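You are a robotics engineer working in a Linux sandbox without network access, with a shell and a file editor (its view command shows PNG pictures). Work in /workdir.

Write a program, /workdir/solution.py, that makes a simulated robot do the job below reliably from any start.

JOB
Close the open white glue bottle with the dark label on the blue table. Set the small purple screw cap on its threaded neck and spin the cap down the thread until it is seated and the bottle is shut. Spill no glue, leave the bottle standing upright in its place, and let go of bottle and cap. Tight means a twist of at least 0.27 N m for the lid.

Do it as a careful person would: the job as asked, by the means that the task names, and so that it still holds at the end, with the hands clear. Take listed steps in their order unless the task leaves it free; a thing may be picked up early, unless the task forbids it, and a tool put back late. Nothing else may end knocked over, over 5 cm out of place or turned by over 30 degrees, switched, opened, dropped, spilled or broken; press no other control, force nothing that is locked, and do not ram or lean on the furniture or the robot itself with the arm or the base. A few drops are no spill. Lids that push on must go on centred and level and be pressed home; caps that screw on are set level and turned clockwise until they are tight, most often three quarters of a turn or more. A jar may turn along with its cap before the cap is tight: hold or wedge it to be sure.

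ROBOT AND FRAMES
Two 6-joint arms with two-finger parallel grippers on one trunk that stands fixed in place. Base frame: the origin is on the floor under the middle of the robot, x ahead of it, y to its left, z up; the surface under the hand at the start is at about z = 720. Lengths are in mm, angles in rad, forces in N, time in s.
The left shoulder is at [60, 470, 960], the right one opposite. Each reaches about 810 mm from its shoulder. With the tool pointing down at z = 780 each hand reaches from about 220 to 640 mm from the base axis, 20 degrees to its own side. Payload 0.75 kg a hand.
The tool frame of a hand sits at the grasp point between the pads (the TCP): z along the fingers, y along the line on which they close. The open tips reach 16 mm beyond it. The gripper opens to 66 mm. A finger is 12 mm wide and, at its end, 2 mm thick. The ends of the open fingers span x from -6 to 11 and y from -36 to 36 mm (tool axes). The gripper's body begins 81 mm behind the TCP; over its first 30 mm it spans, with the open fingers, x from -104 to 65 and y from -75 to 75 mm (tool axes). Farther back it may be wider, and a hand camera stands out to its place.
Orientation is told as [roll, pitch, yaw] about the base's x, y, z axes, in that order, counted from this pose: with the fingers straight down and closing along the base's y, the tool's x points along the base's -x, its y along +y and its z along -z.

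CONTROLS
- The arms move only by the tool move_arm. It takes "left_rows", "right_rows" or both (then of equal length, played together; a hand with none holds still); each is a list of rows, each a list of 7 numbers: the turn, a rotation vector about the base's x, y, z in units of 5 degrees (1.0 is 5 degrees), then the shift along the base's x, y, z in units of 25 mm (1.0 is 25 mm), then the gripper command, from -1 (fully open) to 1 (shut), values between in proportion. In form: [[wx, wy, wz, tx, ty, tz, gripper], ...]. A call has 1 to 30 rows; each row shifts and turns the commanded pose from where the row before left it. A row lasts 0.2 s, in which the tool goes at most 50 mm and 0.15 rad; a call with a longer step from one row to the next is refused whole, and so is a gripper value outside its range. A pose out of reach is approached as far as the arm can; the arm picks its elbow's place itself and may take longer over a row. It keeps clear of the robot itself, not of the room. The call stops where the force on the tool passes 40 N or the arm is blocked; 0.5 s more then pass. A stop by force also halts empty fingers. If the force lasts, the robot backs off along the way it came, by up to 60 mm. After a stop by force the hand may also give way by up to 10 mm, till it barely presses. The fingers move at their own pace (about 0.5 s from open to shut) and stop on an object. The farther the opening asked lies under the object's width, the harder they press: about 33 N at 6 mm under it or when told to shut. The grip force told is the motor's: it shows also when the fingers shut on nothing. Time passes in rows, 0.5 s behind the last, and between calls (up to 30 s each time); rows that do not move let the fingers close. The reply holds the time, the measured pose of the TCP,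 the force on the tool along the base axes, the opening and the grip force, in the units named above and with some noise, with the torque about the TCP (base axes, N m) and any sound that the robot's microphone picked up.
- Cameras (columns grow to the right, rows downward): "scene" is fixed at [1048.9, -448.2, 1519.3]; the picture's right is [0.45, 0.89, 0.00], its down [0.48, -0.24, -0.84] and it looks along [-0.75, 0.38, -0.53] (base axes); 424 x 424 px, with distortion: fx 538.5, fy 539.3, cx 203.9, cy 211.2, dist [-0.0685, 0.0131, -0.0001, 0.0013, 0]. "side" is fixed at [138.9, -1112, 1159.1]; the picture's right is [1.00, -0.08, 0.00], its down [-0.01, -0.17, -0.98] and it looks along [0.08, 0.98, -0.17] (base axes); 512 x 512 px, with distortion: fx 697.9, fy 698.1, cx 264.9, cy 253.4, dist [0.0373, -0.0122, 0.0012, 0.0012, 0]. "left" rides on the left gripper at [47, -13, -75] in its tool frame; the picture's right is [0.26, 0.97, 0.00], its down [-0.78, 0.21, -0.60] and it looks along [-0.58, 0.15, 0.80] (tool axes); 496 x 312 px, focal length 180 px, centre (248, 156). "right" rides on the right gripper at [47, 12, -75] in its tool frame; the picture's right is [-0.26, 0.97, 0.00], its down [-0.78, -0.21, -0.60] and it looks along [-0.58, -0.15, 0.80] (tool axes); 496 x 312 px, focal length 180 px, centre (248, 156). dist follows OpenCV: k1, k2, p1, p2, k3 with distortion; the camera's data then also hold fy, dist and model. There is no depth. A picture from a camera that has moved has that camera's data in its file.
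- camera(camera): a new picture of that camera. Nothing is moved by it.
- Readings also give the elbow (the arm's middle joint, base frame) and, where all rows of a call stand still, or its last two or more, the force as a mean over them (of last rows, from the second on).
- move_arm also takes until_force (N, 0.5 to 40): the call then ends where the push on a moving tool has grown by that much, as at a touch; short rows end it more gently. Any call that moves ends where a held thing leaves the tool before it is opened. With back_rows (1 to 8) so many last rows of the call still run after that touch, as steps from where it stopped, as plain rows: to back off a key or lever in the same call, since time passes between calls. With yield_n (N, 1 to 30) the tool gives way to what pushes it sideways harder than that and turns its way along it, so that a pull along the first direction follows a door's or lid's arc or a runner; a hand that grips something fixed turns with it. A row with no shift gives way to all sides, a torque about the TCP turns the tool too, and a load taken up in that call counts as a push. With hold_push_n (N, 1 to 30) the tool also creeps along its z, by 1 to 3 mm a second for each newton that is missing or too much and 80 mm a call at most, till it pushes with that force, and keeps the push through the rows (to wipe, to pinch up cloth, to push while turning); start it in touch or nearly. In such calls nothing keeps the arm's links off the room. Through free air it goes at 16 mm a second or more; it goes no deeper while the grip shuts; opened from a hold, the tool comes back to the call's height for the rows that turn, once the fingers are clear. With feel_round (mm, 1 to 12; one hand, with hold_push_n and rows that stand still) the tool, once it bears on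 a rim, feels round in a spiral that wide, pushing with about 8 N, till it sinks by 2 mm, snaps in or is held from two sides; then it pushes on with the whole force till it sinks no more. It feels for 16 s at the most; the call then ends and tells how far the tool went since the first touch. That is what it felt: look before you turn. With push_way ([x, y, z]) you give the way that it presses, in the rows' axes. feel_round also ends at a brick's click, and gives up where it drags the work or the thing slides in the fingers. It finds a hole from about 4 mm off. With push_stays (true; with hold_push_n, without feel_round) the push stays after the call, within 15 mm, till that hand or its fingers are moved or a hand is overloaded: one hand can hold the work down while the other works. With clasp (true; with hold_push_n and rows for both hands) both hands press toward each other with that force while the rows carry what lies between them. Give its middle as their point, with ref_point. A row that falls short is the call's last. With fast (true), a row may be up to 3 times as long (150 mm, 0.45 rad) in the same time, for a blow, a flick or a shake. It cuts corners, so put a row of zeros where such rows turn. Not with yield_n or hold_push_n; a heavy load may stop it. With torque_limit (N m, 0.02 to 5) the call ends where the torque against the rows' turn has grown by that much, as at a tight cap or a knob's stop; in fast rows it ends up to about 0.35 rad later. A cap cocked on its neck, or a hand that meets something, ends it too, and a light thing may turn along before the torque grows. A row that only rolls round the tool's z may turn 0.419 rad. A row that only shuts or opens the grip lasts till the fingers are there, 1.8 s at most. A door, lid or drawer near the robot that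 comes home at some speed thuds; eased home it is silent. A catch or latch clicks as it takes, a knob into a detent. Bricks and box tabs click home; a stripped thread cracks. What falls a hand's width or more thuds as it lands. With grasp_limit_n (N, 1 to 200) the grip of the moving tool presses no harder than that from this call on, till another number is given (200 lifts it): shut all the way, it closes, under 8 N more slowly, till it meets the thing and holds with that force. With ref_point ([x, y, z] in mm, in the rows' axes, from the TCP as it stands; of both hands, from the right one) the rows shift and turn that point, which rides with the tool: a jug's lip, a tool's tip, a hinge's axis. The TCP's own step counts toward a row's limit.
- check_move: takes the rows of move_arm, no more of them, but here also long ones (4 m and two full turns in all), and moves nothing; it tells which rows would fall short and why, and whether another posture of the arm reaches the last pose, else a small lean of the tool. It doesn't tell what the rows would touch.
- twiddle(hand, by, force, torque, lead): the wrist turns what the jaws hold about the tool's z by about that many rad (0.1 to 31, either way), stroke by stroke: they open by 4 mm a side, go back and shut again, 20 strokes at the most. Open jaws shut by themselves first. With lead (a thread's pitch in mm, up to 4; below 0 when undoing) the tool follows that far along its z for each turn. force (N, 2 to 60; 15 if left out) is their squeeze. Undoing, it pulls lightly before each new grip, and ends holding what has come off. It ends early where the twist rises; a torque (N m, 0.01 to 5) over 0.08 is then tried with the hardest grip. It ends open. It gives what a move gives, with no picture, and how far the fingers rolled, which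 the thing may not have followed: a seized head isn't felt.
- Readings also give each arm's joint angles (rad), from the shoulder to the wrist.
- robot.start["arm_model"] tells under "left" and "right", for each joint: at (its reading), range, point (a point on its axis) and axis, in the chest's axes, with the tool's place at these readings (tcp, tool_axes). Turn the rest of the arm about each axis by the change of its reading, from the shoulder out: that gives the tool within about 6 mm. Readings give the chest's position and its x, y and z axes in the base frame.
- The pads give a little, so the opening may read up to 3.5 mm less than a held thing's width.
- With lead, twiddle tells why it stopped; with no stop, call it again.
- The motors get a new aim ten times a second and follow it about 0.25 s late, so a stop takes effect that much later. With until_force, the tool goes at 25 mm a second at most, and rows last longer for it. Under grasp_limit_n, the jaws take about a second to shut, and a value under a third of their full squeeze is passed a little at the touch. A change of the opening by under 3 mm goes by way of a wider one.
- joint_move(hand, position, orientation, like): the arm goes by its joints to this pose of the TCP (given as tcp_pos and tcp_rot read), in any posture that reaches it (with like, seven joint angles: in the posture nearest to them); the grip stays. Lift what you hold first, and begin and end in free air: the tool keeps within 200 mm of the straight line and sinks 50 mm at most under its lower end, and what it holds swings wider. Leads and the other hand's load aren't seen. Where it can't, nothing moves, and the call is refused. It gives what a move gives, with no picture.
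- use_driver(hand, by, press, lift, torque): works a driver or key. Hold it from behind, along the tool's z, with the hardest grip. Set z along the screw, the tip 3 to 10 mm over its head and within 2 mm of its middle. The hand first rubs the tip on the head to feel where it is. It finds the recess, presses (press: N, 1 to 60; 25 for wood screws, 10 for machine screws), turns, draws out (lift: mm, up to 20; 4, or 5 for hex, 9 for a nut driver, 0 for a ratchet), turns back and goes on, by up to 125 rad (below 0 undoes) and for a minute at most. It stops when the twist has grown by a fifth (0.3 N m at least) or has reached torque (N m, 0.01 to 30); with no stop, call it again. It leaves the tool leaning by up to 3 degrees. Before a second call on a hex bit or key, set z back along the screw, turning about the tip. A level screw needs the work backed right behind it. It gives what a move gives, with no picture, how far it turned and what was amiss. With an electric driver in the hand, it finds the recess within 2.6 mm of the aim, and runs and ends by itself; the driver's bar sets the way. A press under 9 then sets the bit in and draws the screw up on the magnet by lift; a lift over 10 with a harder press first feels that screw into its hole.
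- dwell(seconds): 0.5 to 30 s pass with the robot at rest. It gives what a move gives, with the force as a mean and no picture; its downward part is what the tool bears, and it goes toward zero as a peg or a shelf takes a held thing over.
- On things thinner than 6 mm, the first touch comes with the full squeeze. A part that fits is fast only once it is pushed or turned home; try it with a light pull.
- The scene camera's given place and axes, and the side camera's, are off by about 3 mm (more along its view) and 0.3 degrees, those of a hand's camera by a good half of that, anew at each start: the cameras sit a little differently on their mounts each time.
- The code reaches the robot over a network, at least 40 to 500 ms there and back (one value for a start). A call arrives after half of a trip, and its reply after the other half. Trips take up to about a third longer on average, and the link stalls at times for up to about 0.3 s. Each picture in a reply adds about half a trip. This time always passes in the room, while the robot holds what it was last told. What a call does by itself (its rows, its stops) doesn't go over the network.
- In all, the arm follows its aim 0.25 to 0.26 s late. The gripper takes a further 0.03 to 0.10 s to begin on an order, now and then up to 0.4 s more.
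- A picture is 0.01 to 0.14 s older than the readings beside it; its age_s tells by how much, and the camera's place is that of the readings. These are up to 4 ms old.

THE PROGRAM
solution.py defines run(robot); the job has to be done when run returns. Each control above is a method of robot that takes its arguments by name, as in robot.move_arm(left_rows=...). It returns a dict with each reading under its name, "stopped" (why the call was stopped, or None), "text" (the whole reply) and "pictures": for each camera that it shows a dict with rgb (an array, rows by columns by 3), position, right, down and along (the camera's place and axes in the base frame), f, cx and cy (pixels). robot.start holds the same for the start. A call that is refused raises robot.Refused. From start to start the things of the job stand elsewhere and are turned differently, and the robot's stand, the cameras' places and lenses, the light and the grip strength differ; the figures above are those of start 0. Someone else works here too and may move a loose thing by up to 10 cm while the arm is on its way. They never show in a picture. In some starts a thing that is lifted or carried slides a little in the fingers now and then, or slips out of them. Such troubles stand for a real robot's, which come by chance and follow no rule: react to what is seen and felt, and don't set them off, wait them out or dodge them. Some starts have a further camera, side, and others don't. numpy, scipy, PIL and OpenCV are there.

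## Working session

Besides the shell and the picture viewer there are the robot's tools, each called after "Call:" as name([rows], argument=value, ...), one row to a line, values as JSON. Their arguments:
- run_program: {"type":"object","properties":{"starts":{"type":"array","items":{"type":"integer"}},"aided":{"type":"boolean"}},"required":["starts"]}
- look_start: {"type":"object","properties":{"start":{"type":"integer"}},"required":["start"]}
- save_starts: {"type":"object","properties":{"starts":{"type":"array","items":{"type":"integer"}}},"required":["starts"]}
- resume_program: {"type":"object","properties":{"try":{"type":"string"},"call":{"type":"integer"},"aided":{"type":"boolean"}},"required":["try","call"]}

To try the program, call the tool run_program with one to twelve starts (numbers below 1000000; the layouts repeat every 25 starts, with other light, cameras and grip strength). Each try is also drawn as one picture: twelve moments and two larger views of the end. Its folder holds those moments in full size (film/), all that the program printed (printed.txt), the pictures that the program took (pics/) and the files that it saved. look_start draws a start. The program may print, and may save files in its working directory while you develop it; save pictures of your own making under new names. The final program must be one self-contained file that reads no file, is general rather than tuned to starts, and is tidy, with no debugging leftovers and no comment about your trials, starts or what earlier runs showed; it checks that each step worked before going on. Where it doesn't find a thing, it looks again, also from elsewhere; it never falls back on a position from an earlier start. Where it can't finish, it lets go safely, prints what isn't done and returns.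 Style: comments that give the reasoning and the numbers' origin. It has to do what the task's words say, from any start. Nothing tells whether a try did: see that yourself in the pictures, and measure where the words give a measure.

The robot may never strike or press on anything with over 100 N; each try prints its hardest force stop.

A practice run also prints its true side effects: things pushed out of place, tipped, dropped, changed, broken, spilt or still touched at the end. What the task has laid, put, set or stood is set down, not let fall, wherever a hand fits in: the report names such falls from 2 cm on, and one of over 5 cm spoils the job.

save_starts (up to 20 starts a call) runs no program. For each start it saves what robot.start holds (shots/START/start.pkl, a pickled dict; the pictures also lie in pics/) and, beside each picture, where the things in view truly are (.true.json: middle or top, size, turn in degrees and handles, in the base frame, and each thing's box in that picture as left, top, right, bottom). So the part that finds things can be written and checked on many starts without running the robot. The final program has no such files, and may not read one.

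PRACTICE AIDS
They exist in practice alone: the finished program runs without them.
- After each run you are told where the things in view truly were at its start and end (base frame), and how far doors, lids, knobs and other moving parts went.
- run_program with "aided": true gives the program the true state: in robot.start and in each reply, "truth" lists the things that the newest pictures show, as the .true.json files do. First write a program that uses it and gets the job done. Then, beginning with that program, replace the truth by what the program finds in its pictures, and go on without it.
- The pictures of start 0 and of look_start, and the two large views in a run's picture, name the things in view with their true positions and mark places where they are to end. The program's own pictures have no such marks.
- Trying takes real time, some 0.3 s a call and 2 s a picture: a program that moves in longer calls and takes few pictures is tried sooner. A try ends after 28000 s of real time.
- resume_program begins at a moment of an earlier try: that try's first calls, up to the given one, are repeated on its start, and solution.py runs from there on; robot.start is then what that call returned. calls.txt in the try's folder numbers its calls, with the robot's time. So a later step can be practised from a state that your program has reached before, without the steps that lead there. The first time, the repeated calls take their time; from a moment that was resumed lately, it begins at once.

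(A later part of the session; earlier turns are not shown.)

```bash
cd /workdir && cat src/p1.py
```

```text
import numpy as np
import cv2
from scipy import ndimage
from scipy.optimize import least_squares
from scipy.spatial.transform import Rotation

TABLE_Z = 720.0
UP = np.array([0.0, 0.0, 1.0])
DEG = np.pi / 180


class GiveUp(Exception):
    """The job cannot go on; the text says why."""


def turn(vector):
    return cv2.Rodrigues(np.asarray(vector, float))[0]


def turn_of(matrix):
    return Rotation.from_matrix(matrix).as_rotvec()


def length(vector):
    return float(np.linalg.norm(vector))


def unit(vector):
    return vector / np.linalg.norm(vector, axis=-1, keepdims=True)


def turn_between(a, b):
    """The shortest turn (a rotation vector) that takes direction a to direction b."""
    axis = np.cross(a, b)
    return axis * np.arctan2(length(axis), a @ b) / max(length(axis), 1e-9)


def wrap(angle, period=2 * np.pi):
    return (angle + period / 2) % period - period / 2


class Pose:
    """A place p and axes R (as columns)."""

    def __init__(self, p, R):
        self.p, self.R = np.array(p, float), np.array(R, float)

    def __matmul__(self, other):
        if isinstance(other, Pose):
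            return Pose(self.p + self.R @ other.p, self.R @ other.R)
        return self.p + np.asarray(other, float) @ self.R.T

    def inverse(self):
        return Pose(-self.p @ self.R, self.R.T)

    def shifted(self, by):
        return Pose(self.p + by, self.R)

    def turned(self, vector, about=None):
        about, R = self.p if about is None else about, turn(vector)
        return Pose(about + R @ (self.p - about), R @ self.R)

    def toward(self, other, share):
        return Pose(self.p + share * (other.p - self.p), turn(share * turn_of(other.R @ self.R.T)) @ self.R)

    def minus(self, other):
        return np.r_[self.p - other.p, turn_of(self.R @ other.R.T)]

    def plus(self, step):
        return Pose(self.p + step[:3], turn(step[3:]) @ self.R)

    @property
    def z(self):
        return self.R[:, 2]

    @property
    def yaw(self):
        return np.arctan2(self.R[1, 0], self.R[0, 0])

    @property
    def tilt(self):
        return length(turn_between(UP, self.z))


def tool_axes(heading, dip):
    """Fingers that point along `heading` and `dip` below the level, closing on a level line."""
    return turn(heading * UP) @ turn([0, dip - np.pi / 2, 0]) @ np.diag([-1.0, 1.0, -1.0])


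# ---------------------------------------------------------------- pictures and the table's pattern

# The table is mapped in 2 mm cells, about what a pixel covers, over all that the hands can reach.
CELL, MAP_CORNER, MAP_SHAPE = 2.0, np.array([140.0, -560.0]), (400, 560)
# How far a fixed camera may be from where it is said to be, in its own axes: most along its view.
FIXED_CAMERA_SPREAD = np.array([2, 2, 8] + [0.2 * DEG] * 3)
# An arm's errors: offsets of the three big joints and of the three wrist joints (these make up the
# stated 2 to 6 degrees), a shift of its foot, and a shift and a turn of its camera on the mount.
ERROR_SPREAD = np.repeat([0.6 * DEG, 3 * DEG, 1.5, 1.7, 0.17 * DEG], 3)


def is_blue(rgb):
    r, g, b = np.moveaxis(rgb, -1, 0)
    return (b - r > 0.2 * b + 12) & (g > r) & (b > g + 15)


def is_pale(rgb):
    return (rgb.min(-1) > 70) & (np.ptp(rgb, axis=-1) < 0.3 * rgb.max(-1))


def is_purple(rgb):
    r, g, b = np.moveaxis(rgb, -1, 0)
    return (r - g > 6 + 0.04 * r) & (b - g > 18) & (b > r - 5)


class View:
    """A picture without lens distortion, and the best guess of its camera's pose."""

    def __init__(self, name, picture):
        self.name = name
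        # The given centre counts from the picture's edge, OpenCV from the first pixel's middle.
        self.K = np.array([[picture["f"], 0, picture["cx"] - 0.5],
                           [0, picture.get("fy", picture["f"]), picture["cy"] - 0.5], [0, 0, 1]])
        rgb = np.ascontiguousarray(picture["rgb"], np.float32)
        if "dist" in picture:
            maps = cv2.initUndistortRectifyMap(self.K, np.array(picture["dist"], float), None, self.K,
                                               rgb.shape[1::-1], cv2.CV_32FC1)
            rgb = cv2.remap(rgb, *maps, cv2.INTER_CUBIC, borderMode=cv2.BORDER_REPLICATE).clip(0, 255)
        self.rgb = rgb
        axes = np.array([picture["right"], picture["down"], picture["along"]], float).T
        self.pose = self.told = Pose(picture["position"], Rotation.from_matrix(axes).as_matrix())
        self.smooth = cv2.GaussianBlur(rgb, (0, 0), 0.8)
        self.blue = is_blue(self.smooth)

    def project(self, points):
        seen = (np.atleast_2d(points) - self.pose.p) @ self.pose.R @ self.K.T
        return np.where(seen[:, 2:] > 1, seen[:, :2] / np.maximum(seen[:, 2:], 1.0), -1e4)

    def shows(self, mask, points):
        """Whether a mask is set at each point's pixel; never for points out of the picture."""
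        u, v = np.round(self.project(points)).T
        within = (u >= 0) & (v >= 0) & (u < mask.shape[1]) & (v < mask.shape[0])
        return within & mask[(v * within).astype(int), (u * within).astype(int)]

    def rays(self, pixels):
        pixels = np.atleast_2d(pixels)
        return unit(np.c_[pixels, np.ones(len(pixels))] @ np.linalg.inv(self.K).T @ self.pose.R.T)

    def at_height(self, pixels, z):
        rays = self.rays(pixels)
        return self.pose.p + rays * (z - self.pose.p[2]) / np.minimum(rays[:, 2:], -1e-3)

    def flatten(self):
        """Lays the table's part of the picture out on the map: its pattern, and a weight for each cell."""
        eye, R = self.pose.p, self.pose.R
        x0, y0 = MAP_CORNER - eye[:2]
        dz, half = TABLE_Z - eye[2], CELL / 2
        homography = self.K @ R.T @ np.array([[0, half, x0 - half / 2], [half, 0, y0 - half / 2], [0, 0, dz]])

        def warp(image):
            fine = cv2.warpPerspective(image, homography, (2 * MAP_SHAPE[1], 2 * MAP_SHAPE[0]),
                                       flags=cv2.INTER_LINEAR | cv2.WARP_INVERSE_MAP)
            return cv2.resize(fine, MAP_SHAPE[::-1], interpolation=cv2.INTER_AREA)

        rows, columns = np.ogrid[:MAP_SHAPE[0], :MAP_SHAPE[1]]
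        depth = (x0 + CELL * rows) * R[0, 2] + (y0 + CELL * columns) * R[1, 2] + dz * R[2, 2]
        pixel_mm = np.sqrt(np.maximum(depth, 1) ** 3 / abs(dz)) / self.K[0, 0]
        bare = cv2.erode(self.blue.astype(np.float32), np.ones((5, 5)), borderValue=0)
        valid = ((warp(bare) > 0.99) & (depth > 10) & (pixel_mm < 4.5)).astype(np.float32)

        def blur(image, sigma):
            return cv2.GaussianBlur(image * valid, (0, 0), sigma) / (cv2.GaussianBlur(valid, (0, 0), sigma) + 1e-6)

        # Blue often saturates, so red and green carry the pattern. A band pass of the
        # logarithm drops exposure, shading and grain.
        tone = warp(np.log(self.rgb @ np.float32([0.45, 0.45, 0.1]) + 10))
        pattern = blur(tone, 0.9) - blur(tone, 4)
        self.pattern = valid * pattern / np.sqrt(blur(pattern ** 2, 6) + 0.006 ** 2)
        self.weight = (valid / (pixel_mm ** 2 + 2)).astype(np.float32)


def mosaic(views):
    weight = sum(view.weight for view in views)
    return sum(view.pattern * view.weight for view in views) / (weight + 1e-9), weight


def match_patches(view, pattern, weight, reach, half=14, least=0.45):
    """Table points in a flattened view, and where another pattern shows them within `reach` cells."""
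    shared = cv2.blur(((view.weight > 0) & (weight > 0)).astype(np.float32), (2 * half + 1,) * 2)
    wide, found = half + reach, []
    for i in range(wide, MAP_SHAPE[0] - wide, 15):
        for j in range(wide, MAP_SHAPE[1] - wide, 15):
            if shared[i, j] < 0.7:
                continue
            score = cv2.matchTemplate(pattern[i - wide:i + wide + 1, j - wide:j + wide + 1],
                                      view.pattern[i - half:i + half + 1, j - half:j + half + 1], cv2.TM_CCORR_NORMED)
            _, best, _, (v, u) = cv2.minMaxLoc(score)
            if best > least and 0 < min(u, v) and max(u, v) < 2 * reach:
                before, after = score[[u - 1, u], [v, v - 1]], score[[u + 1, u], [v, v + 1]]
                du, dv = 0.5 * (before - after) / (before + after - 2 * best - 1e-9)
                found.append([[i, j], [i + u - reach + du, j + v - reach + dv]])
    cells = np.reshape(found, (-1, 2, 2))
    points = np.concatenate([MAP_CORNER + CELL * cells, np.full((len(cells), 2, 1), TABLE_Z)], 2)
    return points[:, 0], points[:, 1]


def align_roughly(view, pattern, weight):
    """Turns a hand's view so that most of its patches fall on the map. 6 degrees are some 30 cells."""
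    view.flatten()
    here, there = (unit(points - view.pose.p) for points in match_patches(view, pattern, weight, 30, 18, 0.25))
    if len(here) < 8:
        return False

    def best_turn(chosen):
        U, _, Vt = np.linalg.svd(there[chosen].T @ here[chosen] + 1e-3 * np.eye(3))
        return U @ np.diag([1, 1, np.linalg.det(U @ Vt)]) @ Vt

    pairs = np.random.default_rng(0).integers(len(here), size=(300, 2))
    agree = max((np.linalg.norm(here @ best_turn(pair).T - there, axis=1) < 0.015 for pair in pairs), key=np.sum)
    if agree.sum() < max(8, 0.25 * len(here)):
        return False
    view.pose = Pose(view.pose.p, best_turn(agree) @ view.pose.R)
    view.flatten()
    return True


def table_hits(pose, rays):
    """Where camera rays meet the table, and how that moves with a small step of the camera's pose."""
    rays = rays @ pose.R.T
    arms = rays * (TABLE_Z - pose.p[2]) / rays[:, 2:]
    slide = np.zeros((len(rays), 2, 3))
    slide[:, :, :2] = np.eye(2)
    slide[:, :, 2] = -rays[:, :2] / rays[:, 2:]
    return (pose.p + arms)[:, :2], np.concatenate([slide, np.cross(arms[:, None], slide)], 2)


def calibrate(views, arms, reach, scatter):
    """Moves all cameras at once till they agree on the table's pattern, and fits the arms' errors to that.

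    `reach` (cells) is how far apart the views may still be, `scatter` (mm) how well a match should fit.
    Gives each view's count of good matches."""
    links = []
    for i, a in enumerate(views):
        for j, b in enumerate(views[:i]):
            in_a, in_b = match_patches(a, b.pattern, b.weight, reach)
            if len(in_a) > 3:
                links.append((i, j, a.pose.inverse() @ in_a, b.pose.inverse() @ in_b))
    of_view = np.arange(6 * len(views)).reshape(-1, 6)
    of_arm = dict(zip(arms, of_view.size + np.arange(2 * len(ERROR_SPREAD)).reshape(2, -1)))
    size = of_view.size + 2 * len(ERROR_SPREAD)

    def add(unknowns, rates, miss, weights):
        normal[np.ix_(unknowns, unknowns)] += rates.T * weights @ rates
        slope[unknowns] += rates.T * weights @ miss

    for _ in range(8):
        normal, slope, counts = np.zeros((size, size)), np.zeros(size), np.zeros(len(views))
        for side, arm in arms.items():
            add(of_arm[side], np.eye(len(ERROR_SPREAD)), arm.errors, ERROR_SPREAD ** -2)
        for own, view in zip(of_view, views):
            if view.name in arms:
                arm = arms[view.name]
                expected = arm.camera_at(view.q)
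                rates = [arm.camera_at(view.q, arm.errors + step).minus(expected) / 1e-4
                         for step in 1e-4 * np.eye(len(ERROR_SPREAD))]
                # Play and sag leave about half a millimetre and a tenth of a degree unexplained.
                add(np.r_[own, of_arm[view.name]], np.c_[np.eye(6), -np.transpose(rates)],
                    view.pose.minus(expected), np.repeat([0.5, 0.1 * DEG], 3) ** -2)
            else:
                axes = np.kron(np.eye(2), view.told.R.T)
                add(own, axes, axes @ view.pose.minus(view.told), FIXED_CAMERA_SPREAD ** -2)
        for i, j, rays_a, rays_b in links:
            (hit_a, by_a), (hit_b, by_b) = table_hits(views[i].pose, rays_a), table_hits(views[j].pose, rays_b)
            miss = hit_a - hit_b
            trust = 1 / (1 + (miss ** 2).sum(1) / scatter ** 2) ** 2
            # Patches overlap and are used in many pairs, so some ten matches count as one.
            add(np.r_[of_view[i], of_view[j]], np.concatenate([by_a, -by_b], 2).reshape(-1, 12), miss.ravel(),
                np.repeat(trust, 2) / scatter ** 2 / 10)
            counts[[i, j]] += trust.sum()
        step = -np.linalg.solve(normal, slope)
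        for own, view in zip(of_view, views):
            view.pose = view.pose.plus(step[own])
        for side, arm in arms.items():
            arm.errors = arm.errors + step[of_arm[side]]
    for view in views:
        view.flatten()
    return counts
```

```bash
cd /workdir && cat src/p2.py
```

```text
# ---------------------------------------------------------------- the arms

JOINTS = [0, 1, 3, 4, 5, 6]     # the third of the seven readings is a dummy
OPEN = 66.0
# Friction holds each joint about this far (rad) behind its command, whichever way it last went.
# The shoulder and the elbow, which bear the arm, stick most.
STICTION = np.array([0.0025, 0.019, 0.008, 0.003, 0.005, 0.003])
# The links reach 606 mm to the wrist. Nearer to that, friction alone can read as the 40 N that stop a move.
WRIST_REACH = 580.0
# The hand as balls (x, y, z, radius in tool axes): rail, own camera, the second camera housing, wrist.
HAND_BALLS = np.array([(x, y, -90, 17) for x in (-15, 10) for y in (-62, -40, -14, 14, 40, 62)]
                      + [(48, 8, -81, 15), (48, -8, -81, 15), (-88, 8, -120, 28), (-88, -8, -120, 28)]
                      + [(-50, 0, -130, 18), (-5, 0, -122, 33), (0, 0, -160, 33), (0, 0, -200, 33)], float)
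# One finger, with y counted from its pad.
FINGER_BALLS = np.array([(0, 1, 10, 6), (0, 2, -3, 8), (7, 5, -22, 9), (-7, 5, -22, 9),
                         (15, 12, -52, 14), (-15, 12, -52, 14)], float)


class Link:
    """The robot, and its newest readings."""

    def __init__(self, robot):
        self.robot, self.start, self.last = robot, robot.start, robot.start

    def call(self, name, **arguments):
        reply = getattr(self.robot, name)(**arguments)
        if "t" in reply:
            self.last = reply
        return reply

    def view(self, camera):
        return View(camera, self.call("camera", camera=camera)["pictures"][camera])


class Arm:
    """One arm. `q` are joint angles as read; poses are true ones, as far as `errors` knows how the readings are off."""

    def __init__(self, link, side):
        self.link, self.side = link, side
        model = link.start["arm_model"][side]
        _, shoulder, elbow, _, wrist, _ = np.array(model["point"])[JOINTS]
        self.shoulder = shoulder + link.start["chest position"]
        self.upper, self.fore, self.hand = length(elbow - shoulder), length(wrist - elbow), length(model["tcp"] - wrist)
        # The elbow sits ahead of the upper arm's line by this angle, and the left arm counts its rolls the other way.
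        self.kink = np.arcsin((elbow - shoulder) @ np.cross(model["axis"][1], UP) / self.upper) - model["at"][1]
        sense = np.sign(model["axis"][0][2])
        self.senses = np.array([sense, 1, 1, sense, 1, sense])
        self.range = np.array(model["range"])[JOINTS]
        self.mount = self.read_pose().inverse() @ View(side, link.start["pictures"][side]).told
        self.errors = np.zeros(len(ERROR_SPREAD))
        self.opening = OPEN
        self.aim = self.joints()

    def reading(self, name):
        return self.link.last[f"{self.side}_{name}"]

    def read_pose(self):
        axes = Rotation.from_euler("xyz", self.reading("tcp_rot")).as_matrix() @ tool_axes(0, 90 * DEG)
        return Pose(self.reading("tcp_pos"), axes)

    def chain(self, q):
        """The tool's pose as it would be read at these angles, the elbow and the wrist."""
        waist, shoulder, bend, twist, nod, roll = q * self.senses
        swing = turn(waist * UP)
        elbow = self.shoulder + swing @ turn([0, shoulder + self.kink, 0])[:, 2] * self.upper
        forearm = swing @ turn([0, shoulder + bend, 0])
        wrist = elbow + forearm[:, 2] * self.fore
        R = forearm @ turn(twist * UP) @ turn([0, nod, 0]) @ turn(roll * UP)
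        return Pose(wrist + R[:, 2] * self.hand, R), elbow, wrist

    def invert(self, pose):
        """The two sets of angles, with the wrist bent either way, that read as this pose."""
        x, y, z = pose.p - self.hand * pose.z - self.shoulder
        cosine = (x * x + y * y + z * z - self.upper ** 2 - self.fore ** 2) / (2 * self.upper * self.fore)
        waist, bend = np.arctan2(y, x), np.arccos(np.clip(cosine, -1, 1))
        lean = np.arctan2(np.hypot(x, y), z) - np.arctan2(np.sin(bend), self.upper / self.fore + np.cos(bend))
        M = (turn(waist * UP) @ turn([0, lean + bend, 0])).T @ pose.R
        nod = np.arccos(np.clip(M[2, 2], -1, 1))
        return [self.senses * [waist, lean - self.kink, bend + self.kink, np.arctan2(way * M[1, 2], way * M[0, 2]),
                               way * nod, np.arctan2(way * M[2, 1], -way * M[2, 0])] for way in (1, -1)]

    def joints(self):
        """The pose is read more finely than the angles, so they are taken from it."""
        read = np.array(self.reading("joint angles"))[JOINTS]
        return min(self.invert(self.read_pose()), key=lambda q: length(q - read))

    def pose_at(self, q, errors=None):
        errors = self.errors if errors is None else errors
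        return self.chain(q + errors[:6])[0].shifted(errors[6:9])

    def pose(self):
        return self.pose_at(self.joints())

    def camera_at(self, q, errors=None):
        errors = self.errors if errors is None else errors
        return self.pose_at(q, errors) @ self.mount.plus(errors[9:])

    def postures(self, goal):
        return [q - self.errors[:6] for q in self.invert(goal.shifted(-self.errors[6:9]))]

    def solve(self, goal, near):
        return min(self.postures(goal), key=lambda q: length(q - near))

    def stretch(self, pose):
        return length(pose.p - self.hand * pose.z - self.shoulder)

    def at_ease(self, q):
        """Clear of the joints' ends, of the straight wrist (where two joints line up) and of full stretch."""
        return (np.all(q > self.range[:, 0] + 0.12) and np.all(q < self.range[:, 1] - 0.12)
                and abs(q[4]) > 0.3 and self.stretch(self.pose_at(q)) < WRIST_REACH)

    def raised(self, pose, height):
        """The same pose at another height, drawn in toward the shoulder where the arm is too short for it."""
        pose = pose.shifted((height - pose.p[2]) * UP)
        x, y, z = pose.p - self.hand * pose.z - self.shoulder
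        excess = np.hypot(x, y) - np.sqrt((WRIST_REACH - 8) ** 2 - z * z)
        return pose.shifted(-max(excess, 0) * unit(np.array([x, y, 0])))

    def balls(self, q, opening=OPEN):
        """The arm as balls; the fingers' come first."""
        tool, elbow, wrist = self.chain(q + self.errors[:6])
        finger = FINGER_BALLS + [0, opening / 2, 0, 0]
        hand = np.vstack([finger, finger * [1, -1, 1, 1], HAND_BALLS])
        links = np.vstack([np.linspace(wrist, elbow, 8)[1:], np.linspace(elbow, self.shoulder, 7)[1:-2]])
        return np.c_[np.vstack([tool @ hand[:, :3], links]) + self.errors[6:9], np.r_[hand[:, 3], [30] * len(links)]]

    def look(self):
        view = self.link.view(self.side)
        view.q = self.joints()
        view.pose = self.camera_at(view.q)
        return view

    def line(self, goals, step=25.0, start=None):
        """Joint angles along straight lines through the goals, `step` mm (or as many quarter degrees) apart."""
        q = self.joints() if start is None else start
        origin, path = self.pose_at(q), []
        for goal in goals:
            way = goal.minus(origin)
            count = int(max(length(way[:3]), 4 * length(way[3:]) / DEG) / step) + 1
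            for share in np.arange(1, count + 1) / count:
                q = self.solve(origin.toward(goal, share), q)
                path.append(q)
            origin = goal
        return path

    def row(self, step=np.zeros(6)):
        return [*map(float, step[3:] / (5 * DEG)), *map(float, step[:3] / 25), 1 - 2 * self.opening / OPEN]

    def play(self, rows, **options):
        """Runs rows, with a still one behind them since the arm trails. Tells what stopped them, if anything."""
        rows = rows + [self.row()]
        for first in range(0, len(rows), 30):
            stopped = self.link.call("move_arm", **{self.side + "_rows": rows[first:first + 30]}, **options)["stopped"]
            if stopped:
                self.aim = self.joints()
                return stopped
        return None

    def command(self, aims, **options):
        """Takes the motors' command through these angles."""
        rows = []
        for aim in aims:
            step = self.chain(aim)[0].minus(self.chain(self.aim)[0])
            parts = int(max(length(step[:3]) / 48, length(step[3:]) / 0.145)) + 1
            rows += [self.row(step / parts)] * parts
            self.aim = aim
        return self.play(rows, **options)

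    def follow(self, path):
        """Takes the joints themselves through these angles, by leading each by its stiction."""
        before = start = self.joints()
        lead, travel, aims = self.aim - before, np.zeros(6), []
        for q in path:
            travel = np.where((q - before) * travel < 0, 0, travel) + q - before
            driven = np.abs(travel) > 0.0012        # less is under one count of the encoders
            lead = np.where(driven, np.sign(travel) * STICTION, lead)
            aims.append(q + lead)
            before = q
        stopped = self.command(aims)
        if not stopped:
            # The command is never read back, but what a joint missed by tells how far it is from where we think.
            now = self.joints()
            self.aim = self.aim + np.where(driven | (np.abs(now - start) > 0.003), 0.7 * (now - before), 0.0)
        return stopped

    def go(self, *goals, step=25.0):
        return self.follow(self.line(goals, step))

    def miss(self, goal):
        """How far the tool is from a pose, in mm or degrees, whichever is more."""
        miss = goal.minus(self.pose())
        return max(length(miss[:3]), length(miss[3:]) / DEG)

    def settle(self, goal, within=1.0, tries=4):
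        for _ in range(tries):
            if self.miss(goal) < within or self.go(goal, step=10):
                break
        return self.miss(goal)

    def swing(self, q):
        """Goes by the joints, in free air. Unlike rows, this gets safely past the straight wrist."""
        pose = self.chain(q)[0]
        angles = Rotation.from_matrix(pose.R @ tool_axes(0, 90 * DEG).T).as_euler("xyz")
        stopped = self.link.call("joint_move", hand=self.side, position=pose.p.tolist(), orientation=angles.tolist(),
                                 like=np.insert(q, 2, 0.0).tolist())["stopped"]
        self.aim = self.joints() if stopped else min(self.invert(pose), key=lambda aim: length(aim - self.joints()))
        return stopped

    def grip(self, opening, force=200):
        self.opening = opening
        self.play([self.row()], grasp_limit_n=force)
        return self.reading("gripper_width")

    def holds(self, width):
        """The pads give, so the opening reads up to 3.5 mm under a held thing's width."""
        return width - 6 < self.reading("gripper_width") < width + 3 and self.reading("finger_force") > 4
```

```bash
cd /workdir && cat src/p3a.py src/p3b.py
```

```text
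# ---------------------------------------------------------------- seeing the bottle and the cap

def ring(z, a, b=None, squareness=2.0, count=48):
    """Points round a level superellipse with half axes a and b."""
    angle = np.linspace(0, 2 * np.pi, count, endpoint=False)
    c, s = np.cos(angle), np.sin(angle)
    radius = (np.abs(c) ** squareness + np.abs(s) ** squareness) ** (-1 / squareness)
    return np.c_[a * radius * c, (b or a) * radius * s, np.full(count, z)]


def sample(image, pixels):
    pixels = np.asarray(pixels, np.float32)
    return cv2.remap(image, pixels[..., 0], pixels[..., 1], cv2.INTER_LINEAR, borderMode=cv2.BORDER_REPLICATE)


def bottle_edge(inner, outer, rise):
    """How much each spot looks like the bottle's border. `rise` is the colour's change outward."""
    return (0.5 * rise[..., 2] - rise[..., 0]) * (is_pale(inner) & is_blue(outer))


def mouth_edge(inner, outer, rise):
    """From above, the mouth is a grey disc on the white shoulder."""
    return rise.mean(-1) * (is_pale(outer) & ~is_blue(inner) & ~is_purple(inner)
                            & (inner.mean(-1) > 0.3 * outer.mean(-1)))


def cap_edge(inner, outer, rise):
    """The cap has more red than green, the table less, and the bottle neither. Glare can whiten the cap's top."""
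    glare = (inner.min(-1) > 130) & (inner[..., 0] > inner[..., 1] - 5)
    return (rise[..., 1] - rise[..., 0]) * ((is_purple(inner) | glare) & is_blue(outer)
                                            | is_purple(inner) & is_pale(outer) & ~is_purple(outer))


def outline(view, pose, corners):
    """Evenly spread points of a convex part that lie on its outline in a view, and the outward normals there."""
    placed = pose @ corners
    if ((placed - view.pose.p) @ view.pose.z).min() < 15:
        return np.zeros((0, 3)), np.zeros((0, 2))
    pixels = view.project(placed)
    order = cv2.convexHull(pixels.astype(np.float32), returnPoints=False)[:, 0]
    order = np.r_[order, order[0]]
    run = np.r_[0, np.cumsum(np.linalg.norm(np.diff(pixels[order], axis=0), axis=1))]
    marks = np.linspace(0, run[-1], int(np.clip(run[-1] / 2.5, 16, 120)), endpoint=False)
    points = np.transpose([np.interp(marks, run, column) for column in corners[order].T])
    spots = view.project(pose @ points)
    along = np.roll(spots, -1, 0) - np.roll(spots, 1, 0)
    inside = ((spots > 3) & (spots < np.array(view.rgb.shape[1::-1]) - 4)).all(1)
    return points[inside], unit(along[:, ::-1] * [1, -1] + 1e-9)[inside]


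def find_edges(view, pose, parts, reach_mm):
    """Searches across each part's outline. Gives the model points with an edge near them, their
    normals, the edges' pixels, and how many points were tried."""
    found, tried = [], 0
    reach = np.ceil(max(2.0, reach_mm * view.K[0, 0] / length(pose @ parts[0][0].mean(0) - view.pose.p)))
    steps = np.arange(-reach - 2.5, reach + 2.6, 0.5)
    for corners, edge_of in parts:
        points, normals = outline(view, pose, corners)
        if not len(points):
            continue
        spots = view.project(pose @ points)
        colours = sample(view.smooth, spots[:, None] + steps[:, None] * normals[:, None])
        strength = edge_of(colours[:, :-10], colours[:, 10:], colours[:, 6:-4] - colours[:, 4:-6]).clip(0)
        offsets = steps[5:-5]
        peak = np.argmax(strength * (1 - 0.4 * (offsets / reach) ** 2), 1)
        top = strength[np.arange(len(peak)), peak]
        near = (strength - 0.6 * top[:, None]).clip(0) * (np.abs(offsets - offsets[peak, None]) < 1.6)
        offset = (near @ offsets) / (near.sum(1) + 1e-9)
        good = (top > 5) & (np.abs(offsets[peak]) < reach)
        found.append(np.c_[points, normals, spots + offset[:, None] * normals][good])
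        tried += len(points)
    found = np.vstack(found + [np.zeros((0, 7))])
    return found[:, :3], found[:, 3:5], found[:, 5:], tried


def fit_shape(views, parts, guess, spread, reaches=(12, 8, 5, 3, 2)):
    """Moves a shape till its outlines lie on the edges in all views. `spread` tells how far the guess may be
    off (three shifts, three turns). Gives the pose, and for each view the share of the outline that agrees."""
    pose = guess
    for reach in reaches:
        edges = [find_edges(view, pose, parts, reach) for view in views]
        for _ in range(4):
            normal = np.diag(1 / np.square(spread))
            slope, shares = normal @ pose.minus(guess), []
            for view, (points, normals, pixels, tried) in zip(views, edges):
                placed, camera = pose @ points, view.K @ view.pose.R.T
                spots, depth = view.project(placed), (placed - view.pose.p) @ view.pose.z
                miss = ((spots - pixels) * normals).sum(1)
                pull = (normals @ camera[:2] - (normals * spots).sum(1)[:, None] * camera[2]) / depth[:, None]
                rates = np.c_[pull, np.cross(placed - pose.p, pull)]
                scatter = np.maximum(0.8, 0.3 * reach * view.K[0, 0] / depth)
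                # Neighbouring points err alike, so some four of them count as one.
                weighted = rates.T / (scatter ** 2 + miss ** 2) / 4
                normal += weighted @ rates
                slope += weighted @ miss
                shares.append(np.sum(np.abs(miss) < 1 + view.K[0, 0] / depth) / max(tried, 16))
            pose = pose.plus(-np.linalg.solve(normal, slope))
    return pose, np.array(shares)


# The bottle, from the middle of its foot, x along its width, as measured from its outline in pictures.
BOTTLE_THICKNESS, NECK_WIDTH = 42.0, 25.0
BODY = np.vstack([ring(0, 29.6, 17.8, 2.5), ring(4.3, 33.2, 21.3, 2.5), ring(104, 33.2, 21.3, 2.5),
                  ring(112.6, 31.3, 20.2, 2.5), ring(138, 13.8)])
NECK, MOUTH = np.vstack([ring(140, 12.5), ring(152.5, 12.2)]), ring(152.5, 11.7)
BOTTLE = [(BODY, bottle_edge), (NECK, bottle_edge)]
# A cap that is off centre meets the neck at the bottle's full height, 20 mm above the rim that shows.
NECK_TOP = 173.0
# The cap, from its middle, z toward its closed end; and that middle's height on the thread's start.
CAP_WIDTH, CAP_HALF, CAP_ON_THREAD = 30.0, 15.0, 164.5
CAP = [(np.vstack([ring(-15, 15), ring(13, 14.4), ring(15, 13)]), cap_edge)]
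BOTTLE_BALLS = np.array([(x, 0, z, 23) for x in (-12, 12) for z in (15, 38, 60, 82, 104)]
                        + [(0, 0, 128, 20), (0, 0, 150, 16), (0, 0, 166, 17)], float)
CAP_BALLS = np.array([(0, 0, 0, 19.0)])
# Spreads for fit_shape: a thing that stands on the table, and one that may lean or hang.
STANDING = np.array([30, 30, 0.7, 0.1 * DEG, 0.1 * DEG, 40 * DEG])
LOOSE = np.array([10, 10, 4, 4 * DEG, 4 * DEG, 8 * DEG])


def upright(place, yaw=0.0, height=0.0):
    return Pose([place[0], place[1], TABLE_Z + height], turn(yaw * UP))


def placed(balls, pose):
    return np.c_[pose @ balls[:, :3], balls[:, 3]]


def seen_through(views, points):
    """In how many views the table shows at most of these points, so that nothing can be there."""
    return sum(view.shows(view.blue & (view.smooth[..., 2] > 90), points).mean() > 0.6 for view in views)


def confirm_bottle(views, guess, spread=STANDING, reaches=(8, 5, 3, 2)):
    """The bottle's pose near a guess and how well it fits, or None and 0."""
    pose, shares = fit_shape(views, BOTTLE, guess, spread, reaches)
    score = shares.sum() - 0.5 * seen_through(views, pose @ [(0, 0, 100), (0, 0, 115), (0, 0, 130)])
    return (pose, score) if score > 0.35 and shares.max() > 0.22 else (None, 0.0)


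def find_bottle(views):
    """Tries every spot of the table for a slim thing with a white top, then fits the bottle to the best ones."""
    x, y = np.mgrid[200:760:5, -450:450:5].astype(float)
    feet = np.c_[x.ravel(), y.ravel(), np.full(x.size, TABLE_Z)]
    votes = np.zeros(len(feet))
    for view in views:
        pale, across = is_pale(view.smooth), unit(np.cross(feet - view.pose.p + 1e-3, UP))
        white = np.mean([view.shows(pale, feet + z * UP) for z in (100, 115, 130, 145)], 0)
        table = np.mean([view.shows(view.blue, feet + z * UP) for z in (3, 100, 120, 145)], 0)
        slim = np.mean([view.shows(view.blue, feet + z * UP + by * across) for z in (10, 90) for by in (-45, 45)], 0)
        votes += white * (0.2 + slim) - table
    votes = ndimage.gaussian_filter(votes.reshape(x.shape), 1)
    peaks = np.flatnonzero((votes == ndimage.maximum_filter(votes, 9)) & (votes > 0.15))
    fits = [confirm_bottle(views, upright(feet[peak], yaw * DEG), reaches=(14, 10, 7, 5, 3, 2))
            for peak in peaks[np.argsort(-votes.ravel()[peaks])][:3] for yaw in (0, 45, 90, 135)]
    best, _ = max(fits, key=lambda fit: fit[1], default=(None, 0))
    return best and confirm_bottle(views, best)[0]


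def confirm_cap(views, guess, spread=STANDING, reaches=(8, 5, 3, 2)):
    """The cap's pose near a guess and how well it fits, or None and 0."""
    pose, shares = fit_shape(views, CAP, guess, spread, reaches)
    core = pose @ np.vstack([ring(-8, 7, count=4), ring(8, 7, count=4)])
    purple = np.array([view.shows(is_purple(view.smooth), core).any() for view in views])
    score = shares @ purple - 0.5 * seen_through(views, core)
    return (pose, score) if score > 0.3 and shares.max() > 0.3 else (None, 0.0)


def find_cap(views):
    """Fits the cap, standing or lying, to each purple spot of about its size."""
    spots = []
    for view in views:
        _, _, stats, middles = cv2.connectedComponentsWithStats(is_purple(view.smooth).astype(np.uint8))
        for area, middle in zip(stats[1:, cv2.CC_STAT_AREA], middles[1:]):
            spot = view.at_height(middle, TABLE_Z + CAP_HALF)[0]
            size = np.sqrt(area) * ((spot - view.pose.p) @ view.pose.z) / view.K[0, 0]
            if (14 < size < 55 and area > 12 and 140 < spot[0] < 900 and abs(spot[1]) < 560
                    and all(length(spot - other) > 12 for other in spots)):
                spots.append(spot)
    best, _ = max((confirm_cap(views, Pose(spot, np.eye(3)), reaches=(14, 8, 5, 3, 2)) for spot in spots),
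                  key=lambda fit: fit[1], default=(None, 0))
    return best


# ---------------------------------------------------------------- what is in the way

VOXEL = 8.0
# The plate that the arms stand on (its corners), as the pictures show it.
PLATE = np.array([[-300, -620, 790], [178, 620, 845]])


class Room:
    """The table and what stands on it, other than bottle and cap."""

    def __init__(self, views, bottle, cap):
        # Wherever a camera sees the table, the whole line of sight is free. What is left of a
        # column, counted from the table up, is taken as solid. Nothing here is over 250 mm tall.
        self.corner = np.r_[MAP_CORNER, TABLE_Z]
        shape = (*(np.array(MAP_SHAPE) * CELL / VOXEL).astype(int), 44)
        points = self.corner + VOXEL * np.moveaxis(np.indices(shape), 0, -1)
        hidden = points[..., 2] < TABLE_Z + 250
        for view in views:
            bare = ndimage.binary_opening(view.blue & (view.smooth[..., 2] > 70), iterations=2)
            hidden[hidden] = ~view.shows(bare, points[hidden])
        self.near_edge = points[np.argmax((~hidden[..., 0]).mean(1) > 0.3), 0, 0, 0]
        hidden &= points[..., 0] > self.near_edge + 20
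        for thing, radius in ((bottle, 60), (cap, 35)):
            hidden &= np.linalg.norm(points[..., :2] - thing.p[:2], axis=-1) > radius
        hidden[..., 0] = ndimage.binary_opening(hidden[..., 0], np.ones((2, 2)))
        solid = np.logical_and.accumulate(hidden, axis=2)
        # Things may overhang their foot, as a spray head does.
        solid = hidden & ndimage.maximum_filter(solid, (9, 9, 1))
        self.free = VOXEL * ndimage.distance_transform_edt(~solid)

    def gap(self, balls):
        """The least distance of some balls from the things on the table."""
        cells = ((balls[:, :3] - self.corner) / VOXEL).T
        return np.min(ndimage.map_coordinates(self.free, cells, order=1, mode="nearest") - balls[:, 3])

    def has_spot(self, balls):
        """Whether a thing can stand here: clear of the others and well in from the table's edge."""
        return self.gap(balls) > 12 and np.min(balls[:, 0] - balls[:, 3]) > self.near_edge + 5


def gap_between(some, others):
    apart = np.linalg.norm(some[:, None, :3] - others[:, :3], axis=-1)
    return np.min(apart - some[:, 3:] - others[:, 3])
```

```bash
cd /workdir && cat src/p4.py
```

```text
# ---------------------------------------------------------------- planning

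# The holding hand comes in almost level and pinches the flat sides 90 mm up, just under the shoulder. Its
# lower camera then clears a cap on the table, and its upper housing stays under the other hand.
HOLD_HEIGHT, HOLD_DIP, HOLD_DEPTH = 90.0, 8 * DEG, 8.0
NECK_GRIP_HEIGHT = 163.0    # the tips, 16 mm lower, end above the shoulder
CAP_GRIP_HEIGHT = 6.0       # above its middle: the tips end 5 mm above its rim
CARRY_LIFT = 10.0           # an open bottle is carried low: off the table, but unable to fall over from there
TRAVEL_Z = 1000.0           # here even a level hand is wholly above the bottle
OVER_NECK_Z = 948.0         # from here the camera sees the whole mouth past the held cap
CAP_HOVER = 55.0
CAP_OPENING = 52.0
FINGERS = 2 * len(FINGER_BALLS)


def side_grasp(bottle, heading):
    axes = tool_axes(heading, HOLD_DIP)
    return Pose(bottle.p + HOLD_HEIGHT * UP + HOLD_DEPTH * axes[:, 2], axes)


def carried(hand, bottle, stops):
    """The hand's poses that take the bottle through these standing poses, a little above the table."""
    grasp, poses, before = bottle.inverse() @ hand, [], bottle
    for stop in [bottle] + stops:
        # The bottle is to go straight, not the hand, so a turn is cut into pieces.
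        count = int(abs(wrap(stop.yaw - before.yaw)) / (10 * DEG)) + 1
        poses += [(before.toward(stop, (k + 1) / count) @ grasp).shifted(CARRY_LIFT * UP) for k in range(count)]
        before = stop
    return poses + [stops[-1] @ grasp]


class Planner:
    """Chooses grasps and places. The left hand holds the bottle; the right, which must point straight down
    to turn the cap, only reaches the near middle of the table that way, so the bottle is brought there."""

    def __init__(self, holder, turner, room):
        self.holder, self.turner, self.room = holder, turner, room

    def clear(self, arm, q, avoid=(), between=(), opening=OPEN):
        """Whether a posture is clear of the room, of `avoid`, and but for the fingers of `between`."""
        balls = arm.balls(q, opening)
        to_plate = np.linalg.norm(balls[:, :3] - balls[:, :3].clip(*PLATE), axis=1) - balls[:, 3]
        return (to_plate.min() > 16 and np.min(balls[FINGERS:, 2] - balls[FINGERS:, 3]) > TABLE_Z + 8
                and self.room.gap(balls) > 12
                and all(gap_between(balls, others) > 6 for others in avoid)
                and all(gap_between(balls[FINGERS:], others) > 6 for others in between))

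    def passable(self, arm, start, goals, **obstacles):
        """The joint angles along straight lines through the goals, if all are at ease and clear."""
        if not (arm.at_ease(start) and self.clear(arm, start, **obstacles)):
            return None
        path = [start] + arm.line(goals, 20, start)
        smooth = np.abs(np.diff(path, axis=0)).max(initial=0) < 0.4
        return path if smooth and all(arm.at_ease(q) and self.clear(arm, q, **obstacles) for q in path[::-1]) else None

    def holds(self, bottle, cap):
        """Ways to come down on the bottle from above with a level hand: (posture at it, posture above), best first."""
        found = []
        for heading in (bottle.yaw, bottle.yaw + np.pi):
            hand = side_grasp(bottle, heading)
            for q in self.holder.postures(hand):
                path = self.passable(self.holder, q, [hand.shifted(110 * UP), self.holder.raised(hand, TRAVEL_Z)],
                                     avoid=[placed(CAP_BALLS, cap) - [0, 0, 8, 0]])
                if path:
                    found.append((q, path[-1]))
        return sorted(found, key=lambda way: abs(way[0][3]) + abs(way[0][4]))

    def cap_grasps(self, cap, avoid):
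        """Ways to take the standing cap and lift it: (hand, posture above). The fingers lean as little as will do."""
        arm = self.turner
        outward = np.arctan2(*(cap.p - arm.shoulder)[1::-1])
        for lean in (0, 8, 16, 24):
            for swivel in (0, 20, -20, 40, -40, 60, -60, 80, -80, 100, -100, 120, -120, 140, -140):
                hand = Pose(cap.p + CAP_GRIP_HEIGHT * UP, tool_axes(outward + swivel * DEG, (90 - lean) * DEG))
                if arm.stretch(hand) < WRIST_REACH - 8:
                    path = self.passable(arm, arm.postures(hand)[0],
                                         [hand.shifted(CAP_HOVER * UP), arm.raised(hand, OVER_NECK_Z + 12)],
                                         avoid=avoid, opening=CAP_OPENING)
                    if path:
                        yield hand, path[-1]

    def route(self, arm, q, bottle, goal, cap):
        """The hand's poses that carry the bottle to `goal`, straight or round what is in the way."""
        hand, middle = arm.pose_at(q), bottle.toward(goal, 0.5)
        across = unit(np.cross(goal.p - bottle.p + 1e-3, UP))
        caps = [placed(CAP_BALLS, cap)] if cap else []

        def leeway(pose):
            balls = placed(BOTTLE_BALLS, pose)
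            return np.array([self.room.gap(balls), np.min(balls[:, 0] - balls[:, 3]) - self.room.near_edge + 10]
                            + [gap_between(balls, ball) for ball in caps])

        # It may start or end nearer to something than it should pass.
        needed = np.minimum(15, np.minimum(leeway(bottle), leeway(goal)) - 2)
        for aside in (0, 40, -40, 80, -80, 120, -120):
            stops = [middle.shifted(aside * across), goal]
            if all(np.all(leeway(a.toward(b, share)) > needed)
                   for a, b in zip([bottle] + stops, stops) for share in np.linspace(0, 1, 12)):
                poses = carried(hand, bottle, stops)
                path = self.passable(arm, q, poses)
                if path:
                    return poses, path[-1]
        return None

    def fit_for_work(self, bottle, q, cap):
        """Whether the cap can be fetched and turned with the bottle held here."""
        over = Pose([*bottle.p[:2], OVER_NECK_Z], tool_axes(0, 90 * DEG))
        # The two arms are given more room than things are: the robot itself refuses closer passes.
        avoid = [placed(BOTTLE_BALLS, bottle) + [0, 0, 0, 6], self.holder.balls(q, BOTTLE_THICKNESS) + [0, 0, 0, 14]]
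        return self.turner.stretch(over) < WRIST_REACH - 12 and any(self.cap_grasps(cap, avoid))

    def work_spot(self, bottle, q, cap):
        """Where to cap the bottle, held with posture q, and the hand's poses on the way; None if nowhere."""
        if self.fit_for_work(bottle, q, cap):
            return bottle, []
        heading = np.arctan2(*self.holder.pose_at(q).z[1::-1])

        def cost(spot):
            # A short way counts, but so do a turning arm that is well bent and room round the cap.
            return (length(spot - bottle.p[:2]) + 2 * max(length(spot - self.turner.shoulder[:2]) - 500, 0)
                    + 3 * max(135 - length(spot - cap.p[:2]), 0) + 2 * max(self.room.near_edge + 70 - spot[0], 0))

        spots = [spot for spot in np.mgrid[240:520:20, -240:60:20].reshape(2, -1).T
                 if length(spot - self.turner.shoulder[:2]) < 530 and length(spot - cap.p[:2]) > 100]
        for spot in sorted(spots, key=cost):
            outward = np.arctan2(*(spot - self.holder.shoulder[:2])[::-1])
            now = wrap(heading - outward) / DEG
            for swivel in sorted((0, -15, 15, -30, 30, -45, 45, -60), key=lambda s: abs(s) + 0.5 * abs(s - now)):
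                goal = upright(spot, bottle.yaw + (swivel - now) * DEG)
                there = self.holder.solve(side_grasp(goal, outward + swivel * DEG), q)
                if (self.room.has_spot(placed(BOTTLE_BALLS, goal)) and self.passable(self.holder, there, [])
                        and self.fit_for_work(goal, there, cap)):
                    route = self.route(self.holder, q, bottle, goal, cap)
                    if route:
                        return goal, route[0]
        return None

    def neck_move(self, bottle, goal, cap):
        """A way to take the bottle by its top and set it down as `goal`: (arm, hand, posture above), or None."""
        half = wrap(goal.yaw - bottle.yaw) / 2
        for lean in (0, 15, 30, 45, 60):
            for arm in (self.holder, self.turner):
                outward = np.arctan2(*(bottle.p - arm.shoulder)[1::-1])
                for swivel in (0, 20, -20, 40, -40):
                    hand = Pose(bottle.p + NECK_GRIP_HEIGHT * UP,
                                tool_axes(outward - half + swivel * DEG, (90 - lean) * DEG))
                    for q in arm.postures(hand):
                        way_in = self.way_up(arm, q, bottle)
                        route = way_in and self.route(arm, q, bottle, goal, cap)
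                        if route and self.way_up(arm, route[1], goal):
                            return arm, hand, way_in[-1]
        return None

    def way_up(self, arm, q, bottle):
        off = arm.pose_at(q)
        off = off.shifted(-45 * off.z)
        return self.passable(arm, q, [off, arm.raised(off, TRAVEL_Z - 30)], between=[placed(BOTTLE_BALLS, bottle)])

    def handy_stand(self, bottle, cap):
        """How a bottle that the level hand can't take (66 mm across the jaws, say) should be stood first."""
        inward = unit(np.array([400.0, 80.0]) - bottle.p[:2] + 1e-3)      # mid table, on the holding hand's side
        for shift in (0, 50, 100, 150):
            spot = bottle.p[:2] + shift * inward
            outward = np.arctan2(*(spot - self.holder.shoulder[:2])[::-1])
            turns = {swivel: wrap(outward + swivel * DEG - bottle.yaw, np.pi) for swivel in range(-60, 41, 10)}
            for swivel in sorted(turns, key=lambda s: abs(turns[s]) / DEG + s * s / 60):
                # It must still do if the turn comes out 8 degrees off.
                goal, *others = (upright(spot, bottle.yaw + turns[swivel] + off * DEG) for off in (0, -8, 8))
                if all(self.holds(pose, cap) for pose in [goal] + others) and self.neck_move(bottle, goal, cap):
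                    return goal
        return None
```

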